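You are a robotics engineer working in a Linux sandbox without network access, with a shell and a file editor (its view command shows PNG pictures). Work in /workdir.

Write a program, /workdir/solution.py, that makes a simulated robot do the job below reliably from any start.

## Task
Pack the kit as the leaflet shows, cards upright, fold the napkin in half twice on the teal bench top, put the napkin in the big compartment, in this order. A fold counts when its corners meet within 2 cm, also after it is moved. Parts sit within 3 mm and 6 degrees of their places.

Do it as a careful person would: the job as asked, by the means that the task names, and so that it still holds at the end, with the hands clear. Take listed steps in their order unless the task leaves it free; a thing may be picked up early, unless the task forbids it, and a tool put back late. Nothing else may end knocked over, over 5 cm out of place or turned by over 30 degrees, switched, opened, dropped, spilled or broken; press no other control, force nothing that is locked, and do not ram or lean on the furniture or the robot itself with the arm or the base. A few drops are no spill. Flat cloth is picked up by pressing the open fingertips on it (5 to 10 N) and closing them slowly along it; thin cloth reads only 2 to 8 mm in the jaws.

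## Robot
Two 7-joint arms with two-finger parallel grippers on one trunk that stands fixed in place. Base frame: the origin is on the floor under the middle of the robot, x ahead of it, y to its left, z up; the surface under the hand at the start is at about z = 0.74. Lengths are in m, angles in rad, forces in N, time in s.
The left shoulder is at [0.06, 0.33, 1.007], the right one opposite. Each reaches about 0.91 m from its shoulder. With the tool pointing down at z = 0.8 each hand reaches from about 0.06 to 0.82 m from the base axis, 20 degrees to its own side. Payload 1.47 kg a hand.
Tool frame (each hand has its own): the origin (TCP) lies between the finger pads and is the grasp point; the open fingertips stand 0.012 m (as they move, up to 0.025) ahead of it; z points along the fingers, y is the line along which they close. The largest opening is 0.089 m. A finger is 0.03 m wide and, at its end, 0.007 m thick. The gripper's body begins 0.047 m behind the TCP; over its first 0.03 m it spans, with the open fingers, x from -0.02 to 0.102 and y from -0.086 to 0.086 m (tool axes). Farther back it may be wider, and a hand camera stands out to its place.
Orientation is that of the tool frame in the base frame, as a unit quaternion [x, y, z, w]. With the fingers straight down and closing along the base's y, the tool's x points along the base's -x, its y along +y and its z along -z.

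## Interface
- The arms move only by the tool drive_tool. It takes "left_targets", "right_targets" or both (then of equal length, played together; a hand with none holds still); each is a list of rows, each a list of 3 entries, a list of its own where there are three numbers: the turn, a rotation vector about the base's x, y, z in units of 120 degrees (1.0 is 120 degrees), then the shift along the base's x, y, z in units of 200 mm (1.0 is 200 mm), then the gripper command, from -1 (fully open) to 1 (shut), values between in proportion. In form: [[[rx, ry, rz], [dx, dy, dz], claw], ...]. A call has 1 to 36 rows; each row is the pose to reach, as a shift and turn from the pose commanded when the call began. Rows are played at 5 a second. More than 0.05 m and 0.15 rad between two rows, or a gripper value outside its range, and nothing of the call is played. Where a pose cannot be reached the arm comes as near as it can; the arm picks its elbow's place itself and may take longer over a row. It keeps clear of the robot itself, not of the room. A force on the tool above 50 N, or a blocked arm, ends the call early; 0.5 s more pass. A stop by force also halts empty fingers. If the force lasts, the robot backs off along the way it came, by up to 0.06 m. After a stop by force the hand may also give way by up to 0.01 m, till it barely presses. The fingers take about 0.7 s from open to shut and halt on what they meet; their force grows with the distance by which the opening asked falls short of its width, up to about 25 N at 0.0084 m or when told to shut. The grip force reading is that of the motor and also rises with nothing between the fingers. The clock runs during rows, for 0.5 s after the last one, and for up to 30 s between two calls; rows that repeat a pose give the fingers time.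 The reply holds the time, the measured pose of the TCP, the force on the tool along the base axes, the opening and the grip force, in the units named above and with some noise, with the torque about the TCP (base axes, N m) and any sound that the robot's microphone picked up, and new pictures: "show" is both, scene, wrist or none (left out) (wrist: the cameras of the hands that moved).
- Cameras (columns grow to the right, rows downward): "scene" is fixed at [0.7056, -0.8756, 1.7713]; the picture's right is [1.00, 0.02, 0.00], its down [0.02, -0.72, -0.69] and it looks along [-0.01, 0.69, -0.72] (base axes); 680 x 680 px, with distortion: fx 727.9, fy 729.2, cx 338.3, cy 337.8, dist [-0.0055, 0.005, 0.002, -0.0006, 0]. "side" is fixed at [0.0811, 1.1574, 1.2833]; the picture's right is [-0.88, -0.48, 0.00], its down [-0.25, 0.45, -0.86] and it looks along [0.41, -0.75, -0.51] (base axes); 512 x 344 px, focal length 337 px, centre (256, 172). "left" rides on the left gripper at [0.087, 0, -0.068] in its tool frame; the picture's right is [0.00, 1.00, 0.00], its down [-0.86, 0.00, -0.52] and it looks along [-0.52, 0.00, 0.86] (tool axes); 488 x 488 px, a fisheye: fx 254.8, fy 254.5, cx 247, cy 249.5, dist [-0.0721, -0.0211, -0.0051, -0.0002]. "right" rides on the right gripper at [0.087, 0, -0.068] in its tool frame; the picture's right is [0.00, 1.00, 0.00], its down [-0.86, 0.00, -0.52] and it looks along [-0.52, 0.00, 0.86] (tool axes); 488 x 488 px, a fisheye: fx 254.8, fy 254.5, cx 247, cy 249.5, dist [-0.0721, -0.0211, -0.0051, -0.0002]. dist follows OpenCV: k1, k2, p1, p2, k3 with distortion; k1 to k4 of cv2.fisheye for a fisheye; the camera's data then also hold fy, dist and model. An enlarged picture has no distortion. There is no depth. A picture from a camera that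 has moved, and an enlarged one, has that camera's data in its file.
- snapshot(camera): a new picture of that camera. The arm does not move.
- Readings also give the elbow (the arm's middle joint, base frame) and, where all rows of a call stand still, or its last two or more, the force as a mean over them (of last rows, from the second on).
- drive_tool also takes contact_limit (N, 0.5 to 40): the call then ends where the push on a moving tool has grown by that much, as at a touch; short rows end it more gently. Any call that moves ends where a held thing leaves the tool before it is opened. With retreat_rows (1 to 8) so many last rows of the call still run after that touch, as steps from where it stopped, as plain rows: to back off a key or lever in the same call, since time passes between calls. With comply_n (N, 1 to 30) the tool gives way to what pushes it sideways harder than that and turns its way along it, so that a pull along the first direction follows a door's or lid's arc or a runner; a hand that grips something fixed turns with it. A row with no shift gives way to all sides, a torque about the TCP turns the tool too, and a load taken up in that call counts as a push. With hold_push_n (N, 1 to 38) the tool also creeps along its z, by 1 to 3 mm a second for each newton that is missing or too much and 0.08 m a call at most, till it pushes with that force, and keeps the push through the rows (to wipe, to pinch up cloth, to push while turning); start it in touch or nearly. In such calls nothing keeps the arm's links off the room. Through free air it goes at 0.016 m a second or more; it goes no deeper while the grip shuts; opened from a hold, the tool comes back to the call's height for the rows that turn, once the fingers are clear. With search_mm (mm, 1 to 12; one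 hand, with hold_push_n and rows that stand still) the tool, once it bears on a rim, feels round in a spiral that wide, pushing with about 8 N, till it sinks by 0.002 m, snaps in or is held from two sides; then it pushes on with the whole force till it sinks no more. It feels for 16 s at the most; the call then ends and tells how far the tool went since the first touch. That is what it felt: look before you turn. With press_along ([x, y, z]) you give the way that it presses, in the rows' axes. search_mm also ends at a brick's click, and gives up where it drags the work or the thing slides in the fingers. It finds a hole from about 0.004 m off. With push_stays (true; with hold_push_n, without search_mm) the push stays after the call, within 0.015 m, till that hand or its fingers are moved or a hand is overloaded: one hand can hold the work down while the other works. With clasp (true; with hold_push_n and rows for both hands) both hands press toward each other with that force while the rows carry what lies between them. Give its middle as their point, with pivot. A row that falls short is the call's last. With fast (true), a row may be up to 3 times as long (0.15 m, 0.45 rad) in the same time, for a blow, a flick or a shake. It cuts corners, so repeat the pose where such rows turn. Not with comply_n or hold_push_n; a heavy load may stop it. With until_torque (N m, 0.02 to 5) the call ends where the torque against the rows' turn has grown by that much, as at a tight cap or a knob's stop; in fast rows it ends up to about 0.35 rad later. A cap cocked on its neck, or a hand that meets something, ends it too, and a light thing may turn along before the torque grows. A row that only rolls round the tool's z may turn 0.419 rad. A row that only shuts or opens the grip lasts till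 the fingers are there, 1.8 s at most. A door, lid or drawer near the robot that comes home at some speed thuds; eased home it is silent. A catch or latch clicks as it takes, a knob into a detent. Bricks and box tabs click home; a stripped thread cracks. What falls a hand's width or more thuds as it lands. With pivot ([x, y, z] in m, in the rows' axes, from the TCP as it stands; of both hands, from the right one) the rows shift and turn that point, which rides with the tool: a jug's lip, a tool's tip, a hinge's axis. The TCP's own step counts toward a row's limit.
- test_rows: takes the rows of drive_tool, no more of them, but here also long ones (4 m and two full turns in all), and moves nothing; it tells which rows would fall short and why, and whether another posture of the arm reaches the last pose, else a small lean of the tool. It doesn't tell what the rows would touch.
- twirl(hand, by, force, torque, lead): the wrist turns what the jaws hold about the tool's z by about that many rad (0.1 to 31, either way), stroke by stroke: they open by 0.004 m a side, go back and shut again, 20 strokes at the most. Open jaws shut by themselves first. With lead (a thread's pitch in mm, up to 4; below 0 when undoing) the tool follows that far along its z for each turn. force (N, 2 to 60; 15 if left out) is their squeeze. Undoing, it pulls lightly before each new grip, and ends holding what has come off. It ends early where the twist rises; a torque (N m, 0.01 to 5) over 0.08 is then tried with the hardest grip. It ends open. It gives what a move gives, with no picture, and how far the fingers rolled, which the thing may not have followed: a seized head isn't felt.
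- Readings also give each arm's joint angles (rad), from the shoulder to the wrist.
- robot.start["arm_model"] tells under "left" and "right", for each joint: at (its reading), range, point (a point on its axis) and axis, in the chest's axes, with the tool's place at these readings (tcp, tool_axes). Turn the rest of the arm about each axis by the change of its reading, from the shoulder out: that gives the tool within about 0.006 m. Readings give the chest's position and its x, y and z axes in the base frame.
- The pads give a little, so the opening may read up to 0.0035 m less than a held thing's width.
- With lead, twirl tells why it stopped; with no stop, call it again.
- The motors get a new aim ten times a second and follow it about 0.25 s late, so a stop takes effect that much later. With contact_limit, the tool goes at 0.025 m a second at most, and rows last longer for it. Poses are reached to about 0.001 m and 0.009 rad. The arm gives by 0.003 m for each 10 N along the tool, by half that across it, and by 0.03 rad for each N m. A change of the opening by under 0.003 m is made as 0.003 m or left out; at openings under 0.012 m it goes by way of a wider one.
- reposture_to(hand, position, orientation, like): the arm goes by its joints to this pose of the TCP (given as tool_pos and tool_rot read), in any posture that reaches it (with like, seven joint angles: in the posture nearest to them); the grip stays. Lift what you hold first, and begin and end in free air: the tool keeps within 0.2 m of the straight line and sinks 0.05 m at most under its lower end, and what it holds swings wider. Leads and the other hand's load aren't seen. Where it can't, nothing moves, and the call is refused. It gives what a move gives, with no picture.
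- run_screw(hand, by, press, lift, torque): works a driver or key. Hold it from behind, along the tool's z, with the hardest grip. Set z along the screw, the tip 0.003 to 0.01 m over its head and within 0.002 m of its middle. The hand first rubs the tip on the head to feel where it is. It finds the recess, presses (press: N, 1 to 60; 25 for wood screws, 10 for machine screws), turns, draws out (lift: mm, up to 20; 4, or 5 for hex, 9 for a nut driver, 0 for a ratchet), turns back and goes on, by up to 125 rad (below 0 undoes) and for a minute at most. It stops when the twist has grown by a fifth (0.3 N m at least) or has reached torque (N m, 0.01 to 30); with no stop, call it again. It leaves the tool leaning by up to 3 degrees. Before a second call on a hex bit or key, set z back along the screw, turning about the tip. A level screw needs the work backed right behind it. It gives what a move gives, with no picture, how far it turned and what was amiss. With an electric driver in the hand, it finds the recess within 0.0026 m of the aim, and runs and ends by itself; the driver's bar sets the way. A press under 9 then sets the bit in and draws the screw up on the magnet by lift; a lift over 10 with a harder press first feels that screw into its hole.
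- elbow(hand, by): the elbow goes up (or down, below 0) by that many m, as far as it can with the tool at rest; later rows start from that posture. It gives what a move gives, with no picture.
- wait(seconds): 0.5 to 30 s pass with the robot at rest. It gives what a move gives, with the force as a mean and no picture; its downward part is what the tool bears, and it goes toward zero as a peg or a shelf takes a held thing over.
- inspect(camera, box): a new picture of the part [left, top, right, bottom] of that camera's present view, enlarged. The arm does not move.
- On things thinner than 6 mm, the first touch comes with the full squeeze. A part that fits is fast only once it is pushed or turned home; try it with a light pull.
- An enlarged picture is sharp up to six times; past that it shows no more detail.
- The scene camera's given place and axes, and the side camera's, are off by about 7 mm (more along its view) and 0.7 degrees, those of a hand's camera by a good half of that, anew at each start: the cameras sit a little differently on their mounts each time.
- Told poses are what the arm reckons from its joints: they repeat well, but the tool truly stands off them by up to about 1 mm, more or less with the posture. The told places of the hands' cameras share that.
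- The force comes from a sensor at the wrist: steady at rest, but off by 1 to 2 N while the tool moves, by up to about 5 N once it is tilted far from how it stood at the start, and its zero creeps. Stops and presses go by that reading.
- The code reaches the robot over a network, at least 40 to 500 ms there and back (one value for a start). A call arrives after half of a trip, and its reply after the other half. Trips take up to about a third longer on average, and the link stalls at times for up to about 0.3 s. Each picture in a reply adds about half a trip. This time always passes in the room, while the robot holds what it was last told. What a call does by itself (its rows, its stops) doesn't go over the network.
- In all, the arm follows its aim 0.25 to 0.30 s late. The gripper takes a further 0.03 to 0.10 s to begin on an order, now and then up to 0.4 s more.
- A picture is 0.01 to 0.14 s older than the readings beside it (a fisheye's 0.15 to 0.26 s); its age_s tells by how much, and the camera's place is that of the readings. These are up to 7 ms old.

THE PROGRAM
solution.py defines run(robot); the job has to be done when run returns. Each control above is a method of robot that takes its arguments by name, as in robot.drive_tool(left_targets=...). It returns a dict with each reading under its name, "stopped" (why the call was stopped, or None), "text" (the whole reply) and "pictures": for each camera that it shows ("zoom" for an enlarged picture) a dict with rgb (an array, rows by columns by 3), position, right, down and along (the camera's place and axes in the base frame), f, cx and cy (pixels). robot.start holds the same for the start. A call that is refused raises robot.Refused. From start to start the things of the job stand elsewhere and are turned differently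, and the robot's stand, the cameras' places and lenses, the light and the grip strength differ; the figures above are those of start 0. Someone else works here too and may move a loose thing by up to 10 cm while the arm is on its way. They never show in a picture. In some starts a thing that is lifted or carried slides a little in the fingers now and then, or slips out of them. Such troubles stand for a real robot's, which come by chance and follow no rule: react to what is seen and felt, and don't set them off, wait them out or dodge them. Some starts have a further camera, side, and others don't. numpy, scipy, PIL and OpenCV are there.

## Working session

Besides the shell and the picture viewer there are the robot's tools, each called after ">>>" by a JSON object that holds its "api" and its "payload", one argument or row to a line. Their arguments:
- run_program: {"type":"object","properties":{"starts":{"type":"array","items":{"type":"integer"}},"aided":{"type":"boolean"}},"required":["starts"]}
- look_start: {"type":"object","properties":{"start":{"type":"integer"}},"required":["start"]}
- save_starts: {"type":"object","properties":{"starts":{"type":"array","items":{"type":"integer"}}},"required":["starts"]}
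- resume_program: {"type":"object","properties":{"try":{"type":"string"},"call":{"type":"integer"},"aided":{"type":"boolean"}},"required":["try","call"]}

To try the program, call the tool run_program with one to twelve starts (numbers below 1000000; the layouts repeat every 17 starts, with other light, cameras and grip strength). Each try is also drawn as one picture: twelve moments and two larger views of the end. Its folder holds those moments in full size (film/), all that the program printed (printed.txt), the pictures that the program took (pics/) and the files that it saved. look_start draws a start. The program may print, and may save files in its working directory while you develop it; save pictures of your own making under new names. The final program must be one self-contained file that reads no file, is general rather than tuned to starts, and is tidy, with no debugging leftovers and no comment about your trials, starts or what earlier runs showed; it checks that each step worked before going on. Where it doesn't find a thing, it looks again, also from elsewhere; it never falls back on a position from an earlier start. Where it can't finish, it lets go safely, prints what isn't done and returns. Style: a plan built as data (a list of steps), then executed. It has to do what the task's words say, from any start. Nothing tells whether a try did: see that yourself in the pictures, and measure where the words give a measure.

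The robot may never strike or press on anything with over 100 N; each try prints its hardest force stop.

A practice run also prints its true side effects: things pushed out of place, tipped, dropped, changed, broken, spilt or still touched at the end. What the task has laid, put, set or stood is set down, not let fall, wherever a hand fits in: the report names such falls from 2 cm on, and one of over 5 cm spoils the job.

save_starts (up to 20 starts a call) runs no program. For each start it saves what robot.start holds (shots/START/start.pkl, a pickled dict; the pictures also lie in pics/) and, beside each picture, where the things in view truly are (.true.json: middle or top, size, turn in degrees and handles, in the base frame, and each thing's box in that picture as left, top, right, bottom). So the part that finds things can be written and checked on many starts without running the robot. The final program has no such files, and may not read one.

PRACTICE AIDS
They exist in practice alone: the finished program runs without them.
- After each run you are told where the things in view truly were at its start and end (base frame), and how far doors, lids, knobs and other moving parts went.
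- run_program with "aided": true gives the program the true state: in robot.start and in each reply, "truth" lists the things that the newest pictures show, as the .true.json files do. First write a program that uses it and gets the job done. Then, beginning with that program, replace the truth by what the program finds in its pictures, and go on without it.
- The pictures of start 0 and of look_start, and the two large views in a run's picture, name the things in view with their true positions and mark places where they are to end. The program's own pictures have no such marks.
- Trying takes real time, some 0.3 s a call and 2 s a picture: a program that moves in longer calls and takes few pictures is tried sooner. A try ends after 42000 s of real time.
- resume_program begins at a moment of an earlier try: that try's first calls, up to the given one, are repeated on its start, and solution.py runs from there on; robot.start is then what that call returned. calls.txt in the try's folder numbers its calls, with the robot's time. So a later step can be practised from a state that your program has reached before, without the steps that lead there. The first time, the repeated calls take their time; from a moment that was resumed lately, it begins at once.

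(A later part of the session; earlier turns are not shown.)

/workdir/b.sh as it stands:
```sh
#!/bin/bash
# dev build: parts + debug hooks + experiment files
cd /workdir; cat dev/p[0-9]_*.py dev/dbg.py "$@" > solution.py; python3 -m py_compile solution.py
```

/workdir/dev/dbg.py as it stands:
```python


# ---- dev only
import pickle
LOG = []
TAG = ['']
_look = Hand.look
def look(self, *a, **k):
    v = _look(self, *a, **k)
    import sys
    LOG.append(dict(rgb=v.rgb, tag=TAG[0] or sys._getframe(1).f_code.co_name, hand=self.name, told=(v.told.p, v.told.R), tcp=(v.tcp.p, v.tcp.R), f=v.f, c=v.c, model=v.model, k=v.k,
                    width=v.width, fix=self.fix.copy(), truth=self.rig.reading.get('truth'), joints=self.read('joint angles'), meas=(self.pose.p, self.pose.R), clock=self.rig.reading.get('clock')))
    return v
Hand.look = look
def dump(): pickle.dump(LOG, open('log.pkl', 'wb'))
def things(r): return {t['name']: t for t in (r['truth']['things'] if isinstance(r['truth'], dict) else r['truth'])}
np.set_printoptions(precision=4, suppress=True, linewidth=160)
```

```bash
cd /workdir; cat dev/p7_napkin.py dev/p8_fold.py; cat dev/lib.py; ls; ls tries 2>/dev/null | tail -5
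```

```text
# ---------------------------------------------------------------- the napkin

class Cloth:
    """The napkin's outline on the bench."""

    def __init__(self, outline):
        self.outline = outline
        middle, _, angle = cv2.minAreaRect((outline[:, :2] / MM).astype(np.float32))
        self.frame = upright([middle[0] * MM, middle[1] * MM, BENCH], rad(angle))

    def facing(self, angle):
        """Its frame, with x along the side nearest to this heading."""
        return upright(self.frame.p, angle + wrap(self.frame.yaw - angle, np.pi / 2))

    def corners(self, angle):
        """Its corners in that frame's order: back right, front right, front left, back left."""
        local = self.facing(angle).inv()(self.outline)
        return np.array([self.outline[np.argsort(local @ [x, y, 0])[-2:]].mean(0)
                         for x, y in ((-1, -1), (1, -1), (1, 1), (-1, 1))])

    def sides(self, angle):
        """The lengths of its two sides along the heading, and of the two across it."""
        points = self.corners(angle)
        return norm(points - np.roll(points, -1, 0), axis=1)[[0, 2, 1, 3]].reshape(2, 2)

    def line(self, angle, share, inset):
        """Two points inset from its edges on a line along the heading, at this share of its width from the right."""
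        points = self.corners(angle)
        back, front = points[:2] + share * (points[:1:-1] - points[:2])
        frame = upright((back + front) / 2, bearing(front - back))
        x, y, _ = frame.inv()(self.outline).T
        near = (abs(y) < 0.015) & (abs(x) > 0.35 * norm(front - back))
        ends = [np.median(x[near & (x * side > 0)]) if (near & (x * side > 0)).any()
                else side * norm(front - back) / 2 for side in (-1, 1)]
        return frame([[ends[0] + inset, 0, 0], [ends[1] - inset, 0, 0]])

    def lies_in(self, view):
        """Tells if the picture has no bench top inside this outline and no red check just outside it."""
        chart = Chart([view], self.frame.p - 0.26, self.frame.p + 0.26)
        (tone, seen), = chart.seen(0.003)
        cells = ((self.outline - chart.grid[0, 0])[:, 1::-1] / chart.cell).round().astype(np.int32)
        inside = cv2.fillPoly(np.zeros(seen.shape, np.uint8), [cells], 1)
        seen = seen & (norm(chart.grid - view.eye.p, axis=-1) < 0.35)
        bare = seen & (cv2.erode(inside, np.ones((5, 5))) > 0) & (abs(tone[..., :2]).max(-1) < 0.08)
        red = seen & (cv2.dilate(inside, np.ones((7, 7))) < cv2.dilate(inside, np.ones((15, 15)))) & (tone[..., 0] > 0.7)
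        say(' lies', int(bare.sum()), int(red.sum()))
        return bare.sum() + 4 * red.sum() < 60


def find_cloth(view, height=0.002):
    """The outline of the red and white check in one picture, or None."""
    def disc(cells):
        return cv2.getStructuringElement(cv2.MORPH_ELLIPSE, (cells, cells))

    chart = Chart([view], view.eye.p - 0.5, view.eye.p + 0.5, 0.0015)
    (tone, seen), = chart.seen(height)
    plain = seen & (tone[..., 1] > -0.13)
    red = cv2.morphologyEx((plain & (tone[..., 0] > 0.6)).astype(np.uint8), cv2.MORPH_OPEN, disc(3))
    check = cv2.morphologyEx(cv2.morphologyEx(red, cv2.MORPH_CLOSE, disc(25)), cv2.MORPH_OPEN, disc(25))
    if not check.any():
        return None
    white = np.percentile(tone[..., 0][check > 0], 10)
    cloth = (plain & (tone[..., 0] > 0.6 * white)).astype(np.uint8) & cv2.dilate(check, disc(45)) & cv2.dilate(red, disc(33))
    cloth = cv2.morphologyEx(cv2.morphologyEx(cloth, cv2.MORPH_CLOSE, disc(3)), cv2.MORPH_OPEN, np.ones((3, 3)))
    cells = max(cv2.findContours(cloth, cv2.RETR_EXTERNAL, cv2.CHAIN_APPROX_NONE)[0], key=cv2.contourArea)
    return Cloth(chart.grid[cells[:, 0, 1], cells[:, 0, 0]]) if cv2.contourArea(cells) * chart.cell ** 2 > 0.008 else None


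# ---------------------------------------------------------------- handling cloth

WIDE = 0.087     # the opening for gathering the most cloth


def stroke(rig, hands, start, end, force, way=0 * UP):
    """Presses the fingertips on the cloth and slowly shuts or opens them; given a way, only the finger on that side moves."""
    narrow, wide = sorted((start, end))
    ramp = [*np.linspace(wide, wide - 0.016, 5), *np.arange(wide - 0.022, max(narrow, 0.0135), -0.006), narrow]
    widths = [start] * 6 + (ramp if start > end else ramp[::-1]) + [end] * (1 if narrow else 3)
    shifts = [(width - start) / 2 * way + 0.6 * (fingertip(width) - fingertip(start)) * UP for width in widths]
    rig.play({hand: [hand.pose + shift for shift in shifts] for hand in hands},
             {hand: [claw_for(width) for width in widths] for hand in hands}, hold_push_n=force, press_along=[0, 0, -1])
    say(' stroke', [(h.width, float(h.read('finger_force')), float(h.read('contact_force')[2])) for h in hands], rig.reading['clock'])


def pinch(rig, hands, opening, force, aside, way=0 * UP):
    """Gathers a pleat in each hand. If a loop of it props the jaws open, undoes it and tries a little aside."""
    poses = {hand: [hand.pose + share * aside for share in (0, 1, -1, 0.5, -0.5, 0)] for hand in hands}
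    for _ in range(5):
        stroke(rig, hands, opening, 0, force, way)
        rig.move({hand: [hand.pose + 0.007 * UP] for hand in hands}, hold=2)
        say('pinch', [(h.name, h.width, float(h.read('finger_force'))) for h in hands])
        amiss = [hand for hand in hands if not 0.001 < hand.width < JAM]
        if not amiss:
            return
        rig.move({hand: [hand.pose + -0.003 * UP] for hand in hands})
        stroke(rig, hands, 0, opening, 7, way)
        poses = {hand: left[hand in amiss:] for hand, left in poses.items()}
        rig.move({hand: [hand.pose + 0.012 * UP, left[0] + 0.008 * UP, left[0]] for hand, left in poses.items()})
    raise Trouble('the napkin cannot be pinched')


def pinch_double(rig, way):
    """Gathers a loop of two layers, tips it over along the way and gathers it again: gripped double, its inner layer cannot slip out."""
    poses = {hand: hand.pose for hand in rig.hands}
    stroke(rig, rig.hands, WIDE, 0.018, 11)
    steps = [(0.0, 0.016, 0.018), (0.017, 0.012, 0.05), (0.035, 0.008, WIDE), (0.05, 0.008, WIDE), (0.05, 0.008, WIDE),
             (0.02, 0.008, WIDE), (0.0, 0.008, WIDE), (0.0, 0.004, WIDE), (0.0, 0.0, WIDE)]
    rig.play({hand: [pose + (shift * way + rise * UP) for shift, rise, _ in steps] for hand, pose in poses.items()},
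             {hand: [claw_for(width) for _, _, width in steps] for hand in poses})
    peek(rig, 'tipped', -way)
    stroke(rig, rig.hands, WIDE, 0, 11)
    rig.move({hand: [hand.pose + 0.007 * UP] for hand in rig.hands}, hold=2)
    peek(rig, 'pinched', -way)


def let_go(rig, way, opening, wipe):
    """Opens the fingers ahead, wipes the pleat over with the finger behind it, and lifts the hands."""
    steps = [(share * opening, 0.0) for share in (0.35, 0.7, 1, 1)] + [(opening, share) for share in (0.3, 0.6, 1)]
    paths = {hand: [hand.pose + (width / 2 * (way + abs(hand.pose.R[2, 1]) * UP) + share * (wipe * way + 0.008 * UP))
                    for width, share in steps] for hand in rig.hands}
    rig.play(paths, {hand: [claw_for(width) for width, _ in steps] for hand in rig.hands})
    rig.move({hand: [hand.arm.eased(hand.pose + 0.1 * UP)] for hand in rig.hands})


def tip_frame(hand):
    return upright(hand.pose([0, 0, fingertip(hand.width)]), hand.pose.yaw)


def pair_frame(rig):
    """A frame between the fingertips of both hands, with x from the right to the left one."""
    right, left = tip_frame(rig.right).p, tip_frame(rig.left).p
    return upright((right + left) / 2, bearing(left - right))


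def pull_taut(rig):
    """Draws the hands apart till the cloth between them pulls."""
    way = pair_frame(rig).R[:, 0]
    rig.move({hand: [hand.arm.eased(hand.pose + 0.023 * UP)] for hand in rig.hands}, pace=0.02, hold=1)
    for step in [0.012] + [0.002] * 9:
        rig.move({hand: [hand.arm.eased(hand.pose + step * hand.side * way)] for hand in rig.hands}, hold=2)
        pull = -(rig.left.read('contact_force') - rig.right.read('contact_force')) @ way / 2
        if pull > 1.5:
            break
    say('taut', round(norm(rig.left.pose.p - rig.right.pose.p), 4), round(pull, 2))


def carry_cloth(rig, grips, start, frames, pace):
    stopped = rig.carry(grips, between(start, frames, pace))
    if stopped or any(hand.width < 0.001 for hand in grips):
        raise Trouble(f'the napkin cannot be carried: {stopped or "it slipped"}')


def hang_and_lay(rig, drop, end, way, rolls, run_up):
    """Lifts the cloth till it hangs by so much from both hands, and draws it out flat along the way till they are at the end.

    Over the run-up they sink but slowly, so that the hems trail. They lean along the way by the rolls:
    by the first while the cloth hangs, by the second at the end.
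    """
    def rolled(frame, angle):
        return Pose(frame.p, turn(angle * np.cross(UP, way)) @ frame.R)

    frame = pair_frame(rig)
    grips = {hand: frame.inv() @ hand.pose for hand in rig.hands}
    low = rolled(end, rolls[0]) + ((drop - 0.01) * (UP - way) - 0.015 * way)
    top = low + (0.045 * UP - run_up * way)
    end = rolled(end, rolls[1]) + 0.007 * np.sin(rolls[1]) * UP
    carry_cloth(rig, grips, frame, [frame.at_height(top.p[2])] + [top] * 6, 0.03)
    peek(rig, 'hang', way)
    carry_cloth(rig, grips, top, [low, end + (0.016 * UP - 0.02 * way), end], 0.02)
    peek(rig, 'laid', way)


# ---------------------------------------------------------------- folding

class Folder:
    """Keeps track of the napkin, folds it beside the box and draws it into the big compartment."""

    def __init__(self, rig, packer):
        self.rig, self.packer = rig, packer
        self.cloth, self.size = None, None
        self.hand, self.level = rig.left, 0.0      # the hand that looks at it, and the height of what it lies on

    @property
    def wall(self):
        """The y of the box's left side at its widest."""
        return self.packer.box([[-0.18, 0.118, 0], [0.18, 0.118, 0]])[:, 1].max()

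    def see(self, near, height):
        """Looks down on the napkin, first over the given point and then round it."""
        hand = self.hand
        self.rig.other(hand).park()
        hand.grip(OPEN)
        spots = [near + np.array(shift) for shift in ([0, 0, 0], [0, 0.15, 0], [-0.15, -0.15, 0], [0.1, 0, 0])]
        for _ in range(7):
            spot = np.clip(spots.pop(0), [0.36, -0.3, BENCH], [0.7, 0.65, BENCH])
            hand.go(hand.arm.eased(overhead(spot, 0, height)), hold=3)
            view = hand.look()
            self.cloth = find_cloth(view, self.level + 0.002)
            if self.cloth:
                pixels = view.project(self.cloth.outline)
                if view.inside(pixels, 12).all() and not sample(cv2.dilate(gripper_mask(view), np.ones((9, 9))), pixels).any():
                    peek(self, 'seen', view)
                    return
                spots.insert(0, self.cloth.frame.p)
                height = min(0.48, height + 0.03)
            if not spots:
                break
        raise Trouble('the napkin is not to be seen whole')

    def touch_down(self, spots, opening, layers):
        """Brings each hand's open fingertips just over its spot (point, yaw, tilt), unless the napkin has been moved."""
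        poses = {hand: tips_at(point + (self.level + 0.003 + 0.0015 * layers) * UP, yaw, tilt, opening) for hand, (point, yaw, tilt) in spots.items()}
        middle = np.mean([pose.p for pose in poses.values()], 0)
        for hand, pose in poses.items():
            hand.grip(opening)
            apart = (pose.p - middle) * max(0, 0.14 / (norm(pose.p - middle) + 1e-9) - 1)
            hand.go(hand.arm.eased(pose + (0.07 * UP + apart)), hold=2)
        if not self.cloth.lies_in(self.hand.look()):
            self.see(self.cloth.frame.p, 0.4)
            raise Moved('the napkin does not stay where it is')
        self.rig.move({hand: [pose + 0.02 * UP, pose] for hand, pose in poses.items()}, pace=0.025)

    def slide(self, point, yaw, layers, start, goal):
        """Presses the left hand's open fingertips on a point of the cloth, and slides it along from one frame to another."""
        hand = self.rig.left
        self.touch_down({hand: (point, yaw, 0.0)}, 0.08, layers)
        path = between(hand.pose, [goal @ start.inv() @ hand.pose], 0.02, 0.25)
        hand.play([hand.pose] * 6 + path, hold_push_n=3, press_along=[0, 0, -1])
        hand.move(hand.pose + 0.04 * UP)

    def confirm(self, angle, shares):
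        """Makes sure that the napkin's sides along and across the heading are these shares of its full size."""
        excess = self.cloth.sides(angle) - self.size * np.array(shares)[:, None]
        say('excess', excess.ravel() * 1000)
        if abs(excess).max() > 0.025:
            raise Trouble('the napkin does not lie neatly folded')

    def find(self):
        self.see(self.packer.box([0, 0.36, 0]), 0.4)
        self.size = 1.03 * self.cloth.sides(0).mean()

    def side_spots(self):
        right, left = self.cloth.line(np.pi / 2, 0.5, 0.02)
        yaw = bearing(left - right)
        return {self.rig.right: (right, yaw, rad(4)), self.rig.left: (left, yaw, 0.0)}

    def draw_near(self):
        """Slides the napkin toward the robot by its near edge, till the right hand reaches the middle of its side."""
        for _ in range(3):
            point, far = self.cloth.line(0, 0.5, 0.03)
            start, goal = upright(point, bearing(far - point)), upright([0.31, self.wall + 0.18, BENCH])
            if self.rig.right.arm.spare(tips_at(*self.side_spots()[self.rig.right], 0)) > 0.012:
                return
            self.slide(point, start.yaw, 1, start, goal)
            self.see(goal([0.13, 0, 0]), 0.4)
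        raise Trouble('the napkin cannot be drawn within reach')

    def fold_first(self):
        """Lifts the napkin by the middles of two sides, and lays it down as a strip."""
        self.draw_near()
        rig, half = self.rig, self.cloth.sides(np.pi / 2)[1].mean() / 2
        self.touch_down(self.side_spots(), 0.036, 1)
        pinch(rig, rig.hands, 0.036, 7.5, 0.003 * self.cloth.facing(0).R[:, 0])
        pull_taut(rig)
        strip = upright([0.43, min(self.wall + 0.25, 0.335), BENCH + 0.005], rad(30))
        way = -strip.R[:, 1]
        hang_and_lay(rig, half - 0.014, strip + half / 2 * way, way, (rad(22), rad(10)), 0.05)
        let_go(rig, way, 0.04, 0.025)
        self.see(strip.p, 0.34)
        self.confirm(rad(30), (1, 0.5))

    def fold_second(self):
        """Lifts the strip by its middle, and lays it down as a square."""
        rig, half, along = self.rig, self.cloth.sides(rad(120))[1].mean() / 2, self.cloth.facing(rad(30)).R[:, 0]
        right, left = self.cloth.line(rad(120), 0.5, 0.018)
        yaw = bearing(left - right)
        self.touch_down({rig.right: (right, yaw + np.pi, -rad(2)), rig.left: (left, yaw, 0.0)}, WIDE, 2)
        pinch_double(rig, -along)
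        crease = upright([0.475, self.wall + 0.115, BENCH + 0.006], np.pi / 2)
< truncated lines 282-304 >
...f):
        """Slides the folded napkin round till its last crease faces the side of the big compartment."""
        start, goal = self.cloth.facing(0), self.packer.box @ upright([BAY[0], 0.25, 0], -np.pi / 2)
        self.slide(start.p, start.yaw + rad(45), 4, start, goal)
        self.see(goal.p, 0.27)
        self.confirm(goal.yaw, (0.5, 0.5))

    def stow(self):
        """Draws the napkin crease first over the box's side. One finger pins its corners while the other spreads it out again."""
        rig, box = self.rig, self.packer.box
        point, far = self.cloth.line(box.yaw + np.pi / 2, 0.5, MID3)
        back, ends = unit(far - point), [tips_at(spot, box.yaw, 0.0, WIDE) for spot in (point, box([BAY[0], -0.03, 0]))]
        hand = self.hand = max(rig.hands, key=lambda hand: min(map(hand.arm.spare, ends)))
        rig.other(hand).park()
        self.touch_down({hand: (point, bearing(back) - np.pi / 2, 0.0)}, WIDE, 4)
        pinch(rig, [hand], WIDE, 12, 0.004 * back, -back)
        peek(rig, 'pinched', -back)
        start = tip_frame(hand)
        path = [(0.17, 0.066, 30), (0.085, 0.066, 30), (0.008, 0.032, 30), (0.014, 0.019, 22), (0.018, 0.012, 0)]
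        frames = [box @ Pose([BAY[0], y, z], turn([-rad(roll), 0, 0])) for y, z, roll in path]
        carry_cloth(rig, {hand: start.inv() @ hand.pose}, start, frames, 0.018)
        peek(rig, 'landed', -box.R[:, 1])
        stroke(rig, [hand], 0, WIDE, 7, -box.R[:, 1])
        hand.move(hand.arm.eased(hand.pose + 0.1 * UP))
        self.level = FLOOR
        self.see(box(BAY), 0.26)
        self.smooth(box.yaw - np.pi / 2)
        peek(self, 'stowed', self.hand.look())
        if abs(box.inv()(self.cloth.outline) - BAY)[:, :2].max() > 0.11:
            raise Trouble('the napkin does not lie in the big compartment')
MID3, JAM = 0.0645, 0.0085
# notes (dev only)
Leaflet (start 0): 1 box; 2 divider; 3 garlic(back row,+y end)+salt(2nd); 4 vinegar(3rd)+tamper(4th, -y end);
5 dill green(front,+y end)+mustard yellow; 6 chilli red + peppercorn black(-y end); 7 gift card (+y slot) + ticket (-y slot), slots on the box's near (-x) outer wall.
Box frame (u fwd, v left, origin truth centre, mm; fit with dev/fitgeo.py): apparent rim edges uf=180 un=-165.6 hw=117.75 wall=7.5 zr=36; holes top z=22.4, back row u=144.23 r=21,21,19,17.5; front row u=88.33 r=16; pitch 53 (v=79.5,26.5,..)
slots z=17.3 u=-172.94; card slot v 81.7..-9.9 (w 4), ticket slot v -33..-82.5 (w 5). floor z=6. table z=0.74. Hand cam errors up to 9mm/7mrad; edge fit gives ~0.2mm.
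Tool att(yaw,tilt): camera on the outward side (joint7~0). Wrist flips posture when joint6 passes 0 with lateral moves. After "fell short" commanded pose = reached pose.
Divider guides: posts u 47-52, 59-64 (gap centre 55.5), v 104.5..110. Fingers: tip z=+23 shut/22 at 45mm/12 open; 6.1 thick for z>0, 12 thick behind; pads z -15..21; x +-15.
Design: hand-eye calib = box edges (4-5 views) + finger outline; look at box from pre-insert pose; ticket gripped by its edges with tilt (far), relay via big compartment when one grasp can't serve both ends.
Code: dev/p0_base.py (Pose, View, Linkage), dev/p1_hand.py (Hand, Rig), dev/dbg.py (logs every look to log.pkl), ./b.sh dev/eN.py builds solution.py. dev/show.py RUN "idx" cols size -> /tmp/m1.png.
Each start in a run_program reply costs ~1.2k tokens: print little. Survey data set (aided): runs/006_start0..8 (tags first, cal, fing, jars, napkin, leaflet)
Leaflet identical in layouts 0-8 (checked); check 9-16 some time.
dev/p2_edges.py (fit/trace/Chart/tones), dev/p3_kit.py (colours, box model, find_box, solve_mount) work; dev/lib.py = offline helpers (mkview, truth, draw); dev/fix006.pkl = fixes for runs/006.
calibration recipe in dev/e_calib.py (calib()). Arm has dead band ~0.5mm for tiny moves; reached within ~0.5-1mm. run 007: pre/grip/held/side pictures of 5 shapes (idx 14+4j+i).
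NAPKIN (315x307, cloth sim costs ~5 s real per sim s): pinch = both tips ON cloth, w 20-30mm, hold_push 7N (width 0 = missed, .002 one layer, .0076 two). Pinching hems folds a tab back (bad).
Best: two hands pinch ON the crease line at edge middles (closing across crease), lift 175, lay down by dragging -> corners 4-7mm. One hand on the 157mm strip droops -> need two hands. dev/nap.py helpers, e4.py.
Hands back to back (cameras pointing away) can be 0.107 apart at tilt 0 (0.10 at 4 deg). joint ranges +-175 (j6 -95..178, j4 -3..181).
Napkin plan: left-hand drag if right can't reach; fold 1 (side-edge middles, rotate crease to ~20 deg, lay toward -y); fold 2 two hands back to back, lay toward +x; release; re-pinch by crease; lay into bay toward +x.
dev/p7_napkin.py (Cloth, find_cloth) good; dev/p8_fold.py (drag + fold 1 work, run 015). Build: ./b.sh dev/cal.py dev/e6.py. Pinch must close ALONG a free edge. Fold 2 pinch (w40, 7.5N) took only the top layer (width .0026).
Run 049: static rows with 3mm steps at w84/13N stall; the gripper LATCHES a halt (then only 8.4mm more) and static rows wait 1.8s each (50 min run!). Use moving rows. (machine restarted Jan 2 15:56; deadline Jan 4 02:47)
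Run 050: fold-2 w=84 latches weak (right 7-8mm, 10-16N); going back to w=54.
Run 051: fold 2 w54 new geometry OK (18mm; let_go shifted top half 13mm); rear-finger undo moved only top layer (26mm). Resume 051_start6 call 133 = square facing the wall. Trying pin tails + move front finger.
Run 052: stow with pinned tails + FRONT finger undo (land at y=+22) works: 14mm, flat.
NEW BUILD: ./b.sh dev/pk.py dev/full.py (whole job; p9_job.py = final plan/run; say/probe/peek lines are dev only). Troubles depend on the start NUMBER, not the layout (21: chilli slips).
Run 054: pinch apex is NODE-LOCKED (OFF1=5 jumped 13mm) -> OFF1=0. Shear -5 is intrinsic. Stow adds +0..9 to bottom half => lay fold 2 AWAY from robot (A leading, c1 on top). Steep lay tucked the bottom hem. Cards lean after release/tap -> straighten().
Run 055: fold 2 away from robot reachable (W high+low). w54 pinch jams when >2mm off the TOP layer's middle; cumulative shifts -> node jump. delta (inner slip 8-10) absent for wide pinches (w86). Stow flap tucks under (start 34) -> try roll.
Resume build: ./r.sh "RS, STEPS = 38, ['fold_second']" (after mkresume.py 38); resume 055_start38 call 68
Run 058/059: w84 shut gives delta 11-18 (apex squeezed); jam keeps delta 4. Layers gather equally at the stroke. Trying two-stroke tall pleat (apex above the 38mm pads).
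Run 060: two strokes (86->44, 86->0): apex only 45 high, still squeezed; delta 9.5; result [15,0,-6]/[-5,3,7].
Run 061: two strokes (87->18, loop flops toward B, 87->0): doubled pleat LOCKS the layers: 11mm! but 22mm flap on top at the crease -> iron it (pin + front finger).
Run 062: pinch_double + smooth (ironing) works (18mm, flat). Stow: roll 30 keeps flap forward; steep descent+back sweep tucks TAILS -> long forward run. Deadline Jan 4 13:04
Run 063 (resume 062_start38 call 139 = square facing wall): landing path OK; stow pinch jammed 3x (redo walks top layer 4mm each); spread lost its push (left arm at reach limit?) -> choose hand by reach
Runs 064/065: stow with hand chosen by reach: 13mm / 21mm (bottom half shifts -6..+10). fold-2 offset 0 should centre it.
import sys, glob, pickle, time, json
sys.path.insert(0, '/workdir/dev')
from show import *
for _f in sorted(glob.glob('/workdir/dev/p[0-9]_*.py')): exec(compile(open(_f).read(), _f, 'exec'))
np.set_printoptions(precision=2, suppress=True, linewidth=170)
def mkview(l, fix=None):
    R = l['told'][1]
    v = View(dict(rgb=l['rgb'], position=l['told'][0], right=R[:, 0], down=R[:, 1], along=R[:, 2], f=l['f'][0], fy=l['f'][1], cx=l['c'][0] + .5, cy=l['c'][1] + .5, model=l['model'], dist=l['k']), None, Pose(*l['tcp']), l['width'])
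    v.eye = v.told.nudged(l['fix'] if fix is None else fix); v.l = l
    return v
def truth(start, cam='scene'):
    T = {}
    for f in glob.glob(f'/workdir/shots/{start % 17}/pics/*.true.json'):
        T.update({t['name']: t for t in json.load(open(f))['things']})
    return T
def tbox(T): return upright([*T['gift box']['centre'][:2], BENCH], rad(T['gift box']['yaw'] + 90))
def draw(view, rows, eye, mask=None, reach=0.001, k=2):
    im = cv2.resize(view.rgb, None, fx=k, fy=k, interpolation=cv2.INTER_CUBIC)
    mask = np.zeros(view.rgb.shape[:2], np.uint8) if mask is None else mask
    m = cv2.resize(mask, None, fx=k, fy=k); im[(m > 0) & (cv2.erode(m, np.ones((3, 3))) == 0)] = (0, 255, 255)
    P, px, n, w, sc = trace(view, rows, eye, mask, reach)
    for p in view.project(P, eye): cv2.circle(im, tuple(np.round((p + .5) * k - .5).astype(int)), 2, (0, 255, 0), -1)
    for p in px[w > 0.2]: cv2.circle(im, tuple(np.round((p + .5) * k - .5).astype(int)), 1, (255, 0, 0), -1)
    return im
TN={'divider':'box divider','garlic bulb':'garlic bulb','salt pot':'salt pot','vinegar bottle':'vinegar bottle','tamper':'wooden tamper','dill jar':'dill seed jar','mustard jar':'mustard seed jar','chilli jar':'chilli flake jar','peppercorn jar':'peppercorn jar','gift card':'gift card','price ticket':'kit price ticket'}
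__pycache__
b.sh
dev
pics
r.sh
runs
shots
solution.py
start0
tools_montage.py
```

```bash
cd /workdir; sed -n 205,240p dev/p8_fold.py; ls runs | tail -8; df -h . | tail -1
```

```text
    def fold_second(self):
        """Lifts the strip by its middle, and lays it down as a square."""
        rig, half, along = self.rig, self.cloth.sides(rad(120))[1].mean() / 2, self.cloth.facing(rad(30)).R[:, 0]
        right, left = self.cloth.line(rad(120), 0.5, 0.018)
        yaw = bearing(left - right)
        self.touch_down({rig.right: (right, yaw + np.pi, -rad(2)), rig.left: (left, yaw, 0.0)}, WIDE, 2)
        pinch_double(rig, -along)
        crease = upright([0.475, self.wall + 0.115, BENCH + 0.006], np.pi / 2)
        way = -crease.R[:, 1]
        hang_and_lay(rig, half - 0.07, crease, way, (rad(35), rad(30)), 0.085)
        let_go(rig, way, 0.07, 0.04)
        self.see(crease.p, 0.28)
        self.smooth(bearing(way))

    def smooth(self, angle):
        """Irons out what lies doubled at the crease, which faces this heading: one finger pins the cloth and the other strokes it."""
        hand = self.hand
        for share in (0.5, 0.8, 0.2, 0.5):
            say('sides', self.cloth.sides(angle).ravel() * 1000)
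            if self.cloth.sides(angle)[0].min() > self.size / 2 - 0.011:
                break
            point, far = self.cloth.line(angle, share, 0.086)
            way = self.cloth.facing(angle).R[:, 0]
            self.touch_down({hand: (point, bearing(way) + np.pi / 2, 0.0)}, 0, 4)
            stroke(self.rig, [hand], 0, WIDE, 6, way)
            peek(self.rig, 'ironed', way)
            hand.move(hand.pose + 0.04 * UP)
            self.see(point, 0.28)
        self.confirm(angle, (0.5, 0.5))

    def turn_to_box(self):
        """Slides the folded napkin round till its last crease faces the side of the big compartment."""
        start, goal = self.cloth.facing(0), self.packer.box @ upright([BAY[0], 0.25, 0], -np.pi / 2)
        self.slide(start.p, start.yaw + rad(45), 4, start, goal)
        self.see(goal.p, 0.27)
058_start38
059_start38
060_start38
061_start38
062_start38
063_start38
064_start38
065_start38
/dev/vda        252G  3.0G   79G   4% /
```

```bash
cd /workdir; cat > dev/fast.py <<'E'
SHOTS = ()
E
./b.sh dev/pk.py dev/full.py dev/fast.py
```

```text
(no output)
```

>>> {"api": "run_program", "payload": {
  "starts": [36,39,41,44],
  "aided": true
}}

```text
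start 36: the program ran to its end; ended at 823 s after 487 calls; force stops 0; side effects: none; picture: runs/066_start36/film.png
truly, at the start (base frame, m): gift box middle [0.568, 0.052, 0.758], turned -92.0 degrees; dill seed jar middle [0.302, -0.126, 0.773], turned 165.0 degrees; mustard seed jar middle [0.623, -0.242, 0.773], turned 55.0 degrees; chilli flake jar middle [0.612, -0.331, 0.773], turned 174.0 degrees; peppercorn jar middle [0.555, -0.254, 0.773], turned 91.0 degrees; garlic bulb middle [0.38, -0.127, 0.766], turned 72.0 degrees; salt pot middle [0.54, -0.164, 0.769], turned -179.0 degrees; vinegar bottle middle [0.884, -0.172, 0.793], turned -49.0 degrees; wooden tamper middle [0.701, -0.195, 0.785], turned 160.0 degrees; box divider middle [0.595, -0.109, 0.767], turned -1.0 degrees; gift card middle [0.765, -0.112, 0.773], turned -1.0 degrees; kit price ticket middle [0.794, -0.246, 0.769], turned -89.0 degrees; napkin middle [0.586, 0.447, 0.742], its own corners [[0.391, 0.543, 0.741], [0.49, 0.254, 0.741], [0.783, 0.348, 0.741], [0.68, 0.645, 0.741]], 93% lying open; teal bench top top [0.613, 0.19, 0.74], turned -90.0 degrees; big compartment top [0.512, 0.054, 0.746], turned -92.0 degrees; cup tread middle [0.488, -0.71, 0.746], turned -90.0 degrees
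truly, at the end (base frame, m): gift box middle [0.57, 0.04, 0.758], turned -90.0 degrees; dill seed jar middle [0.302, -0.126, 0.773], turned 165.0 degrees; mustard seed jar middle [0.623, -0.242, 0.773], turned 55.0 degrees; chilli flake jar middle [0.612, -0.331, 0.773], turned 174.0 degrees; peppercorn jar middle [0.555, -0.254, 0.773], turned 91.0 degrees; garlic bulb middle [0.714, 0.12, 0.772], turned 107.0 degrees; salt pot middle [0.715, 0.067, 0.775], turned -126.0 degrees; vinegar bottle middle [0.715, 0.013, 0.799], turned -59.0 degrees; wooden tamper middle [0.678, -0.047, 0.777], turned 76.0 degrees; box divider middle [0.625, 0.041, 0.769], turned 90.0 degrees; gift card middle [0.765, -0.114, 0.773], turned -1.0 degrees; kit price ticket middle [0.794, -0.246, 0.769], turned -89.0 degrees; napkin middle [0.513, 0.074, 0.753], its own corners [[0.596, 0.127, 0.747], [0.603, 0.107, 0.748], [0.599, 0.124, 0.749], [0.592, 0.128, 0.748]], 19% lying open; teal bench top top [0.613, 0.19, 0.74], turned -90.0 degrees; big compartment top [0.514, 0.04, 0.746], turned -90.0 degrees; cup tread middle [0.488, -0.71, 0.746], turned -90.0 degrees
NOT SITTING divider
TROUBLE pack the tamper the tamper does not go into its seat
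TROUBLE put the napkin in the big compartment the napkin does not lie neatly folded
seen STRIP lower-top A [-5,-1] B [-4,0] | seen SQUARE along [15,24,7] across [-9,-24,-11] MAX 34 0.26 595 | seen SQUARE along [15,25,9] across [-9,-25,-12] MAX 36 0.28 620 | seen SQUARE along [15,24,8] across [-8,-25,-11] MAX 35 0.28 644 | seen SQUARE along [11,14,8] across [-3,-15,-8] MAX 21 0.16 722 | seen SQUARE along [12,15,11] across [-5,-18,-12] MAX 24 0.17 744 | seen SQUARE along [15,18,18] across [-5,-17,-12] MAX 25 0.19 768 | seen SQUARE along [14,18,18] across [-5,-13,-8] MAX 22 0.19 790 | seen SQUARE along [16,19,19] across [-6,-14,-10] MAX 24 0.19 812

start 39: the program ran to its end; ended at 830 s after 519 calls; force stops 0; side effects: none; picture: runs/066_start39/film.png
truly, at the start (base frame, m): gift box middle [0.574, -0.039, 0.758], turned -84.0 degrees; dill seed jar middle [0.405, -0.261, 0.773], turned 38.0 degrees; mustard seed jar middle [0.468, -0.295, 0.773], turned 16.0 degrees; chilli flake jar middle [0.883, -0.318, 0.773], turned -31.0 degrees; peppercorn jar middle [0.678, -0.428, 0.773], turned 133.0 degrees; garlic bulb middle [0.609, -0.289, 0.766], turned -140.0 degrees; salt pot middle [0.714, -0.364, 0.769], turned -67.0 degrees; vinegar bottle middle [0.514, -0.371, 0.793], turned 132.0 degrees; wooden tamper middle [0.534, -0.297, 0.785], turned -97.0 degrees; box divider middle [0.569, -0.213, 0.767], turned 2.0 degrees; gift card middle [0.739, -0.208, 0.773], turned 2.0 degrees; kit price ticket middle [0.818, -0.291, 0.769], turned -69.0 degrees; napkin middle [0.607, 0.343, 0.742], its own corners [[0.428, 0.467, 0.741], [0.483, 0.167, 0.741], [0.787, 0.216, 0.741], [0.729, 0.525, 0.741]], 92% lying open; teal bench top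 top [0.613, 0.09, 0.74], turned -90.0 degrees; big compartment top [0.518, -0.044, 0.746], turned -84.0 degrees; cup tread middle [0.488, -0.81, 0.746], turned -90.0 degrees
truly, at the end (base frame, m): gift box middle [0.574, -0.039, 0.758], turned -84.0 degrees; dill seed jar middle [0.654, 0.048, 0.779], turned 74.0 degrees; mustard seed jar middle [0.66, -0.003, 0.779], turned 32.0 degrees; chilli flake jar middle [0.665, -0.057, 0.779], turned 35.0 degrees; peppercorn jar middle [0.671, -0.109, 0.779], turned 159.0 degrees; garlic bulb middle [0.709, 0.054, 0.772], turned -154.0 degrees; salt pot middle [0.714, 0.002, 0.775], turned -52.0 degrees; vinegar bottle middle [0.72, -0.051, 0.799], turned 158.0 degrees; wooden tamper middle [0.726, -0.104, 0.791], turned -52.0 degrees; box divider middle [0.629, -0.033, 0.769], turned 96.0 degrees; gift card middle [0.399, -0.021, 0.773], turned 96.0 degrees; kit price ticket middle [0.408, -0.114, 0.769], turned -84.0 degrees; napkin middle [0.515, -0.053, 0.75], its own corners [[0.579, 0.016, 0.747], [0.586, 0.032, 0.747], [0.583, 0.045, 0.747], [0.574, 0.017, 0.747]], 27% lying open; teal bench top top [0.613, 0.09, 0.74], turned -90.0 degrees; big compartment top [0.518, -0.045, 0.746], turned -84.0 degrees; cup tread middle [0.488, -0.81, 0.746], turned -90.0 degrees
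seen STRIP lower-top A [-6,0] B [-4,0] | seen SQUARE along [13,-13,-16] across [-2,-17,-13] MAX 31 0.25 758 | seen SQUARE along [12,-13,-17] across [-2,-17,-12] MAX 31 0.26 786 | seen SQUARE along [13,-14,-15] across [-2,-14,-9] MAX 29 0.27 820 | stowed SQUARE along [13,-14,-15] across [-2,-13,-9] MAX 29 0.27 820

start 41: the program ran to its end; ended at 914 s after 592 calls; force stops 0; side effects: none; picture: runs/066_start41/film.png
truly, at the start (base frame, m): gift box middle [0.615, -0.036, 0.758], turned -93.0 degrees; dill seed jar middle [0.425, -0.27, 0.773], turned 75.0 degrees; mustard seed jar middle [0.622, -0.28, 0.773], turned -47.0 degrees; chilli flake jar middle [0.569, -0.386, 0.773], turned -154.0 degrees; peppercorn jar middle [0.343, -0.272, 0.773], turned -38.0 degrees; garlic bulb middle [0.344, -0.366, 0.766], turned 99.0 degrees; salt pot middle [0.73, -0.449, 0.769], turned -83.0 degrees; vinegar bottle middle [0.682, -0.278, 0.793], turned -2.0 degrees; wooden tamper middle [0.843, -0.338, 0.785], turned 63.0 degrees; box divider middle [0.632, -0.208, 0.767], turned -4.0 degrees; gift card middle [0.802, -0.219, 0.773], turned -4.0 degrees; kit price ticket middle [0.739, -0.362, 0.769], turned -92.0 degrees; napkin middle [0.626, 0.312, 0.742], its own corners [[0.454, 0.445, 0.741], [0.493, 0.142, 0.741], [0.799, 0.175, 0.741], [0.758, 0.488, 0.741]], 93% lying open; teal bench top top [0.613, 0.09, 0.74], turned -90.0 degrees; big compartment top [0.559, -0.033, 0.746], turned -93.0 degrees; cup tread middle [0.488, -0.81, 0.746], turned -90.0 degrees
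truly, at the end (base frame, m): gift box middle [0.615, -0.036, 0.758], turned -93.0 degrees; dill seed jar middle [0.707, 0.038, 0.779], turned 112.0 degrees; mustard seed jar middle [0.705, -0.015, 0.779], turned -30.0 degrees; chilli flake jar middle [0.702, -0.067, 0.779], turned -97.0 degrees; peppercorn jar middle [0.699, -0.12, 0.779], turned -51.0 degrees; garlic bulb middle [0.762, 0.036, 0.772], turned 168.0 degrees; salt pot middle [0.759, -0.017, 0.775], turned -26.0 degrees; vinegar bottle middle [0.756, -0.071, 0.799], turned 11.0 degrees; wooden tamper middle [0.753, -0.123, 0.791], turned 89.0 degrees; box divider middle [0.67, -0.039, 0.769], turned 87.0 degrees; gift card middle [0.445, 0.01, 0.773], turned 87.0 degrees; kit price ticket middle [0.44, -0.085, 0.769], turned -93.0 degrees; napkin middle [0.553, -0.047, 0.75], its own corners [[0.617, 0.012, 0.747], [0.642, 0.026, 0.747], [0.638, 0.038, 0.747], [0.616, 0.015, 0.747]], 27% lying open; teal bench top top [0.613, 0.09, 0.74], turned -90.0 degrees; big compartment top [0.559, -0.033, 0.746], turned -93.0 degrees; cup tread middle [0.488, -0.81, 0.746], turned -90.0 degrees
seen STRIP lower-top A [-6,0] B [-6,-7] | seen SQUARE along [16,3,1] across [-9,-34,-35] MAX 35 0.27 850 | seen SQUARE along [16,4,2] across [-9,-34,-34] MAX 34 0.27 872 | seen SQUARE along [12,-12,-15] across [-5,-25,-24] MAX 33 0.27 905 | stowed SQUARE along [12,-12,-15] across [-5,-25,-24] MAX 33 0.27 905

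start 44: the program ran to its end; ended at 1007 s after 608 calls; force stops 0; side effects: none; picture: runs/066_start44/film.png
truly, at the start (base frame, m): gift box middle [0.581, -0.028, 0.758], turned -92.0 degrees; dill seed jar middle [0.396, -0.299, 0.773], turned -117.0 degrees; mustard seed jar middle [0.856, -0.261, 0.773], turned -14.0 degrees; chilli flake jar middle [0.62, -0.314, 0.773], turned -172.0 degrees; peppercorn jar middle [0.504, -0.462, 0.773], turned 13.0 degrees; garlic bulb middle [0.366, -0.386, 0.766], turned 112.0 degrees; salt pot middle [0.938, -0.289, 0.769], turned 136.0 degrees; vinegar bottle middle [0.519, -0.307, 0.793], turned 26.0 degrees; wooden tamper middle [0.593, -0.395, 0.785], turned 179.0 degrees; box divider middle [0.584, -0.208, 0.767], turned 2.0 degrees; gift card middle [0.754, -0.201, 0.773], turned 2.0 degrees; kit price ticket middle [0.703, -0.38, 0.769], turned -73.0 degrees; napkin middle [0.604, 0.291, 0.742], its own corners [[0.468, 0.461, 0.741], [0.435, 0.157, 0.741], [0.739, 0.117, 0.741], [0.774, 0.43, 0.741]], 92% lying open; teal bench top top [0.613, 0.09, 0.74], turned -90.0 degrees; big compartment top [0.526, -0.025, 0.746], turned -92.0 degrees; cup tread middle [0.488, -0.81, 0.746], turned -90.0 degrees
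truly, at the end (base frame, m): gift box middle [0.583, -0.027, 0.758], turned -92.0 degrees; dill seed jar middle [0.675, 0.048, 0.779], turned -79.0 degrees; mustard seed jar middle [0.674, -0.004, 0.779], turned 14.0 degrees; chilli flake jar middle [0.671, -0.057, 0.779], turned -144.0 degrees; peppercorn jar middle [0.669, -0.111, 0.779], turned 61.0 degrees; garlic bulb middle [0.731, 0.046, 0.772], turned 176.0 degrees; salt pot middle [0.728, -0.007, 0.775], turned 108.0 degrees; vinegar bottle middle [0.726, -0.06, 0.799], turned 44.0 degrees; wooden tamper middle [0.724, -0.113, 0.791], turned -144.0 degrees; box divider middle [0.639, -0.03, 0.769], turned 88.0 degrees; gift card middle [0.41, 0.016, 0.773], turned 88.0 degrees; kit price ticket middle [0.408, -0.078, 0.769], turned -92.0 degrees; napkin middle [0.524, -0.028, 0.751], its own corners [[0.599, 0.055, 0.747], [0.593, 0.035, 0.749], [0.581, 0.051, 0.749], [0.58, 0.062, 0.748]], 25% lying open; teal bench top top [0.613, 0.09, 0.74], turned -90.0 degrees; big compartment top [0.527, -0.025, 0.746], turned -92.0 degrees; cup tread middle [0.488, -0.81, 0.746], turned -90.0 degrees
seen STRIP lower-top A [-3,-2] B [-3,1] | seen SQUARE along [6,6,-13] across [-9,-3,16] MAX 31 0.25 877 | seen SQUARE along [13,13,-5] across [-8,-3,14] MAX 28 0.26 905 | seen SQUARE along [18,18,1] across [-13,-8,10] MAX 28 0.27 931 | seen SQUARE along [17,19,2] across [-13,-9,11] MAX 29 0.27 961 | seen SQUARE along [17,28,19] across [-10,-10,8] MAX 30 0.25 997 | stowed SQUARE along [15,26,20] across [-13,-14,5] MAX 30 0.25 997
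```

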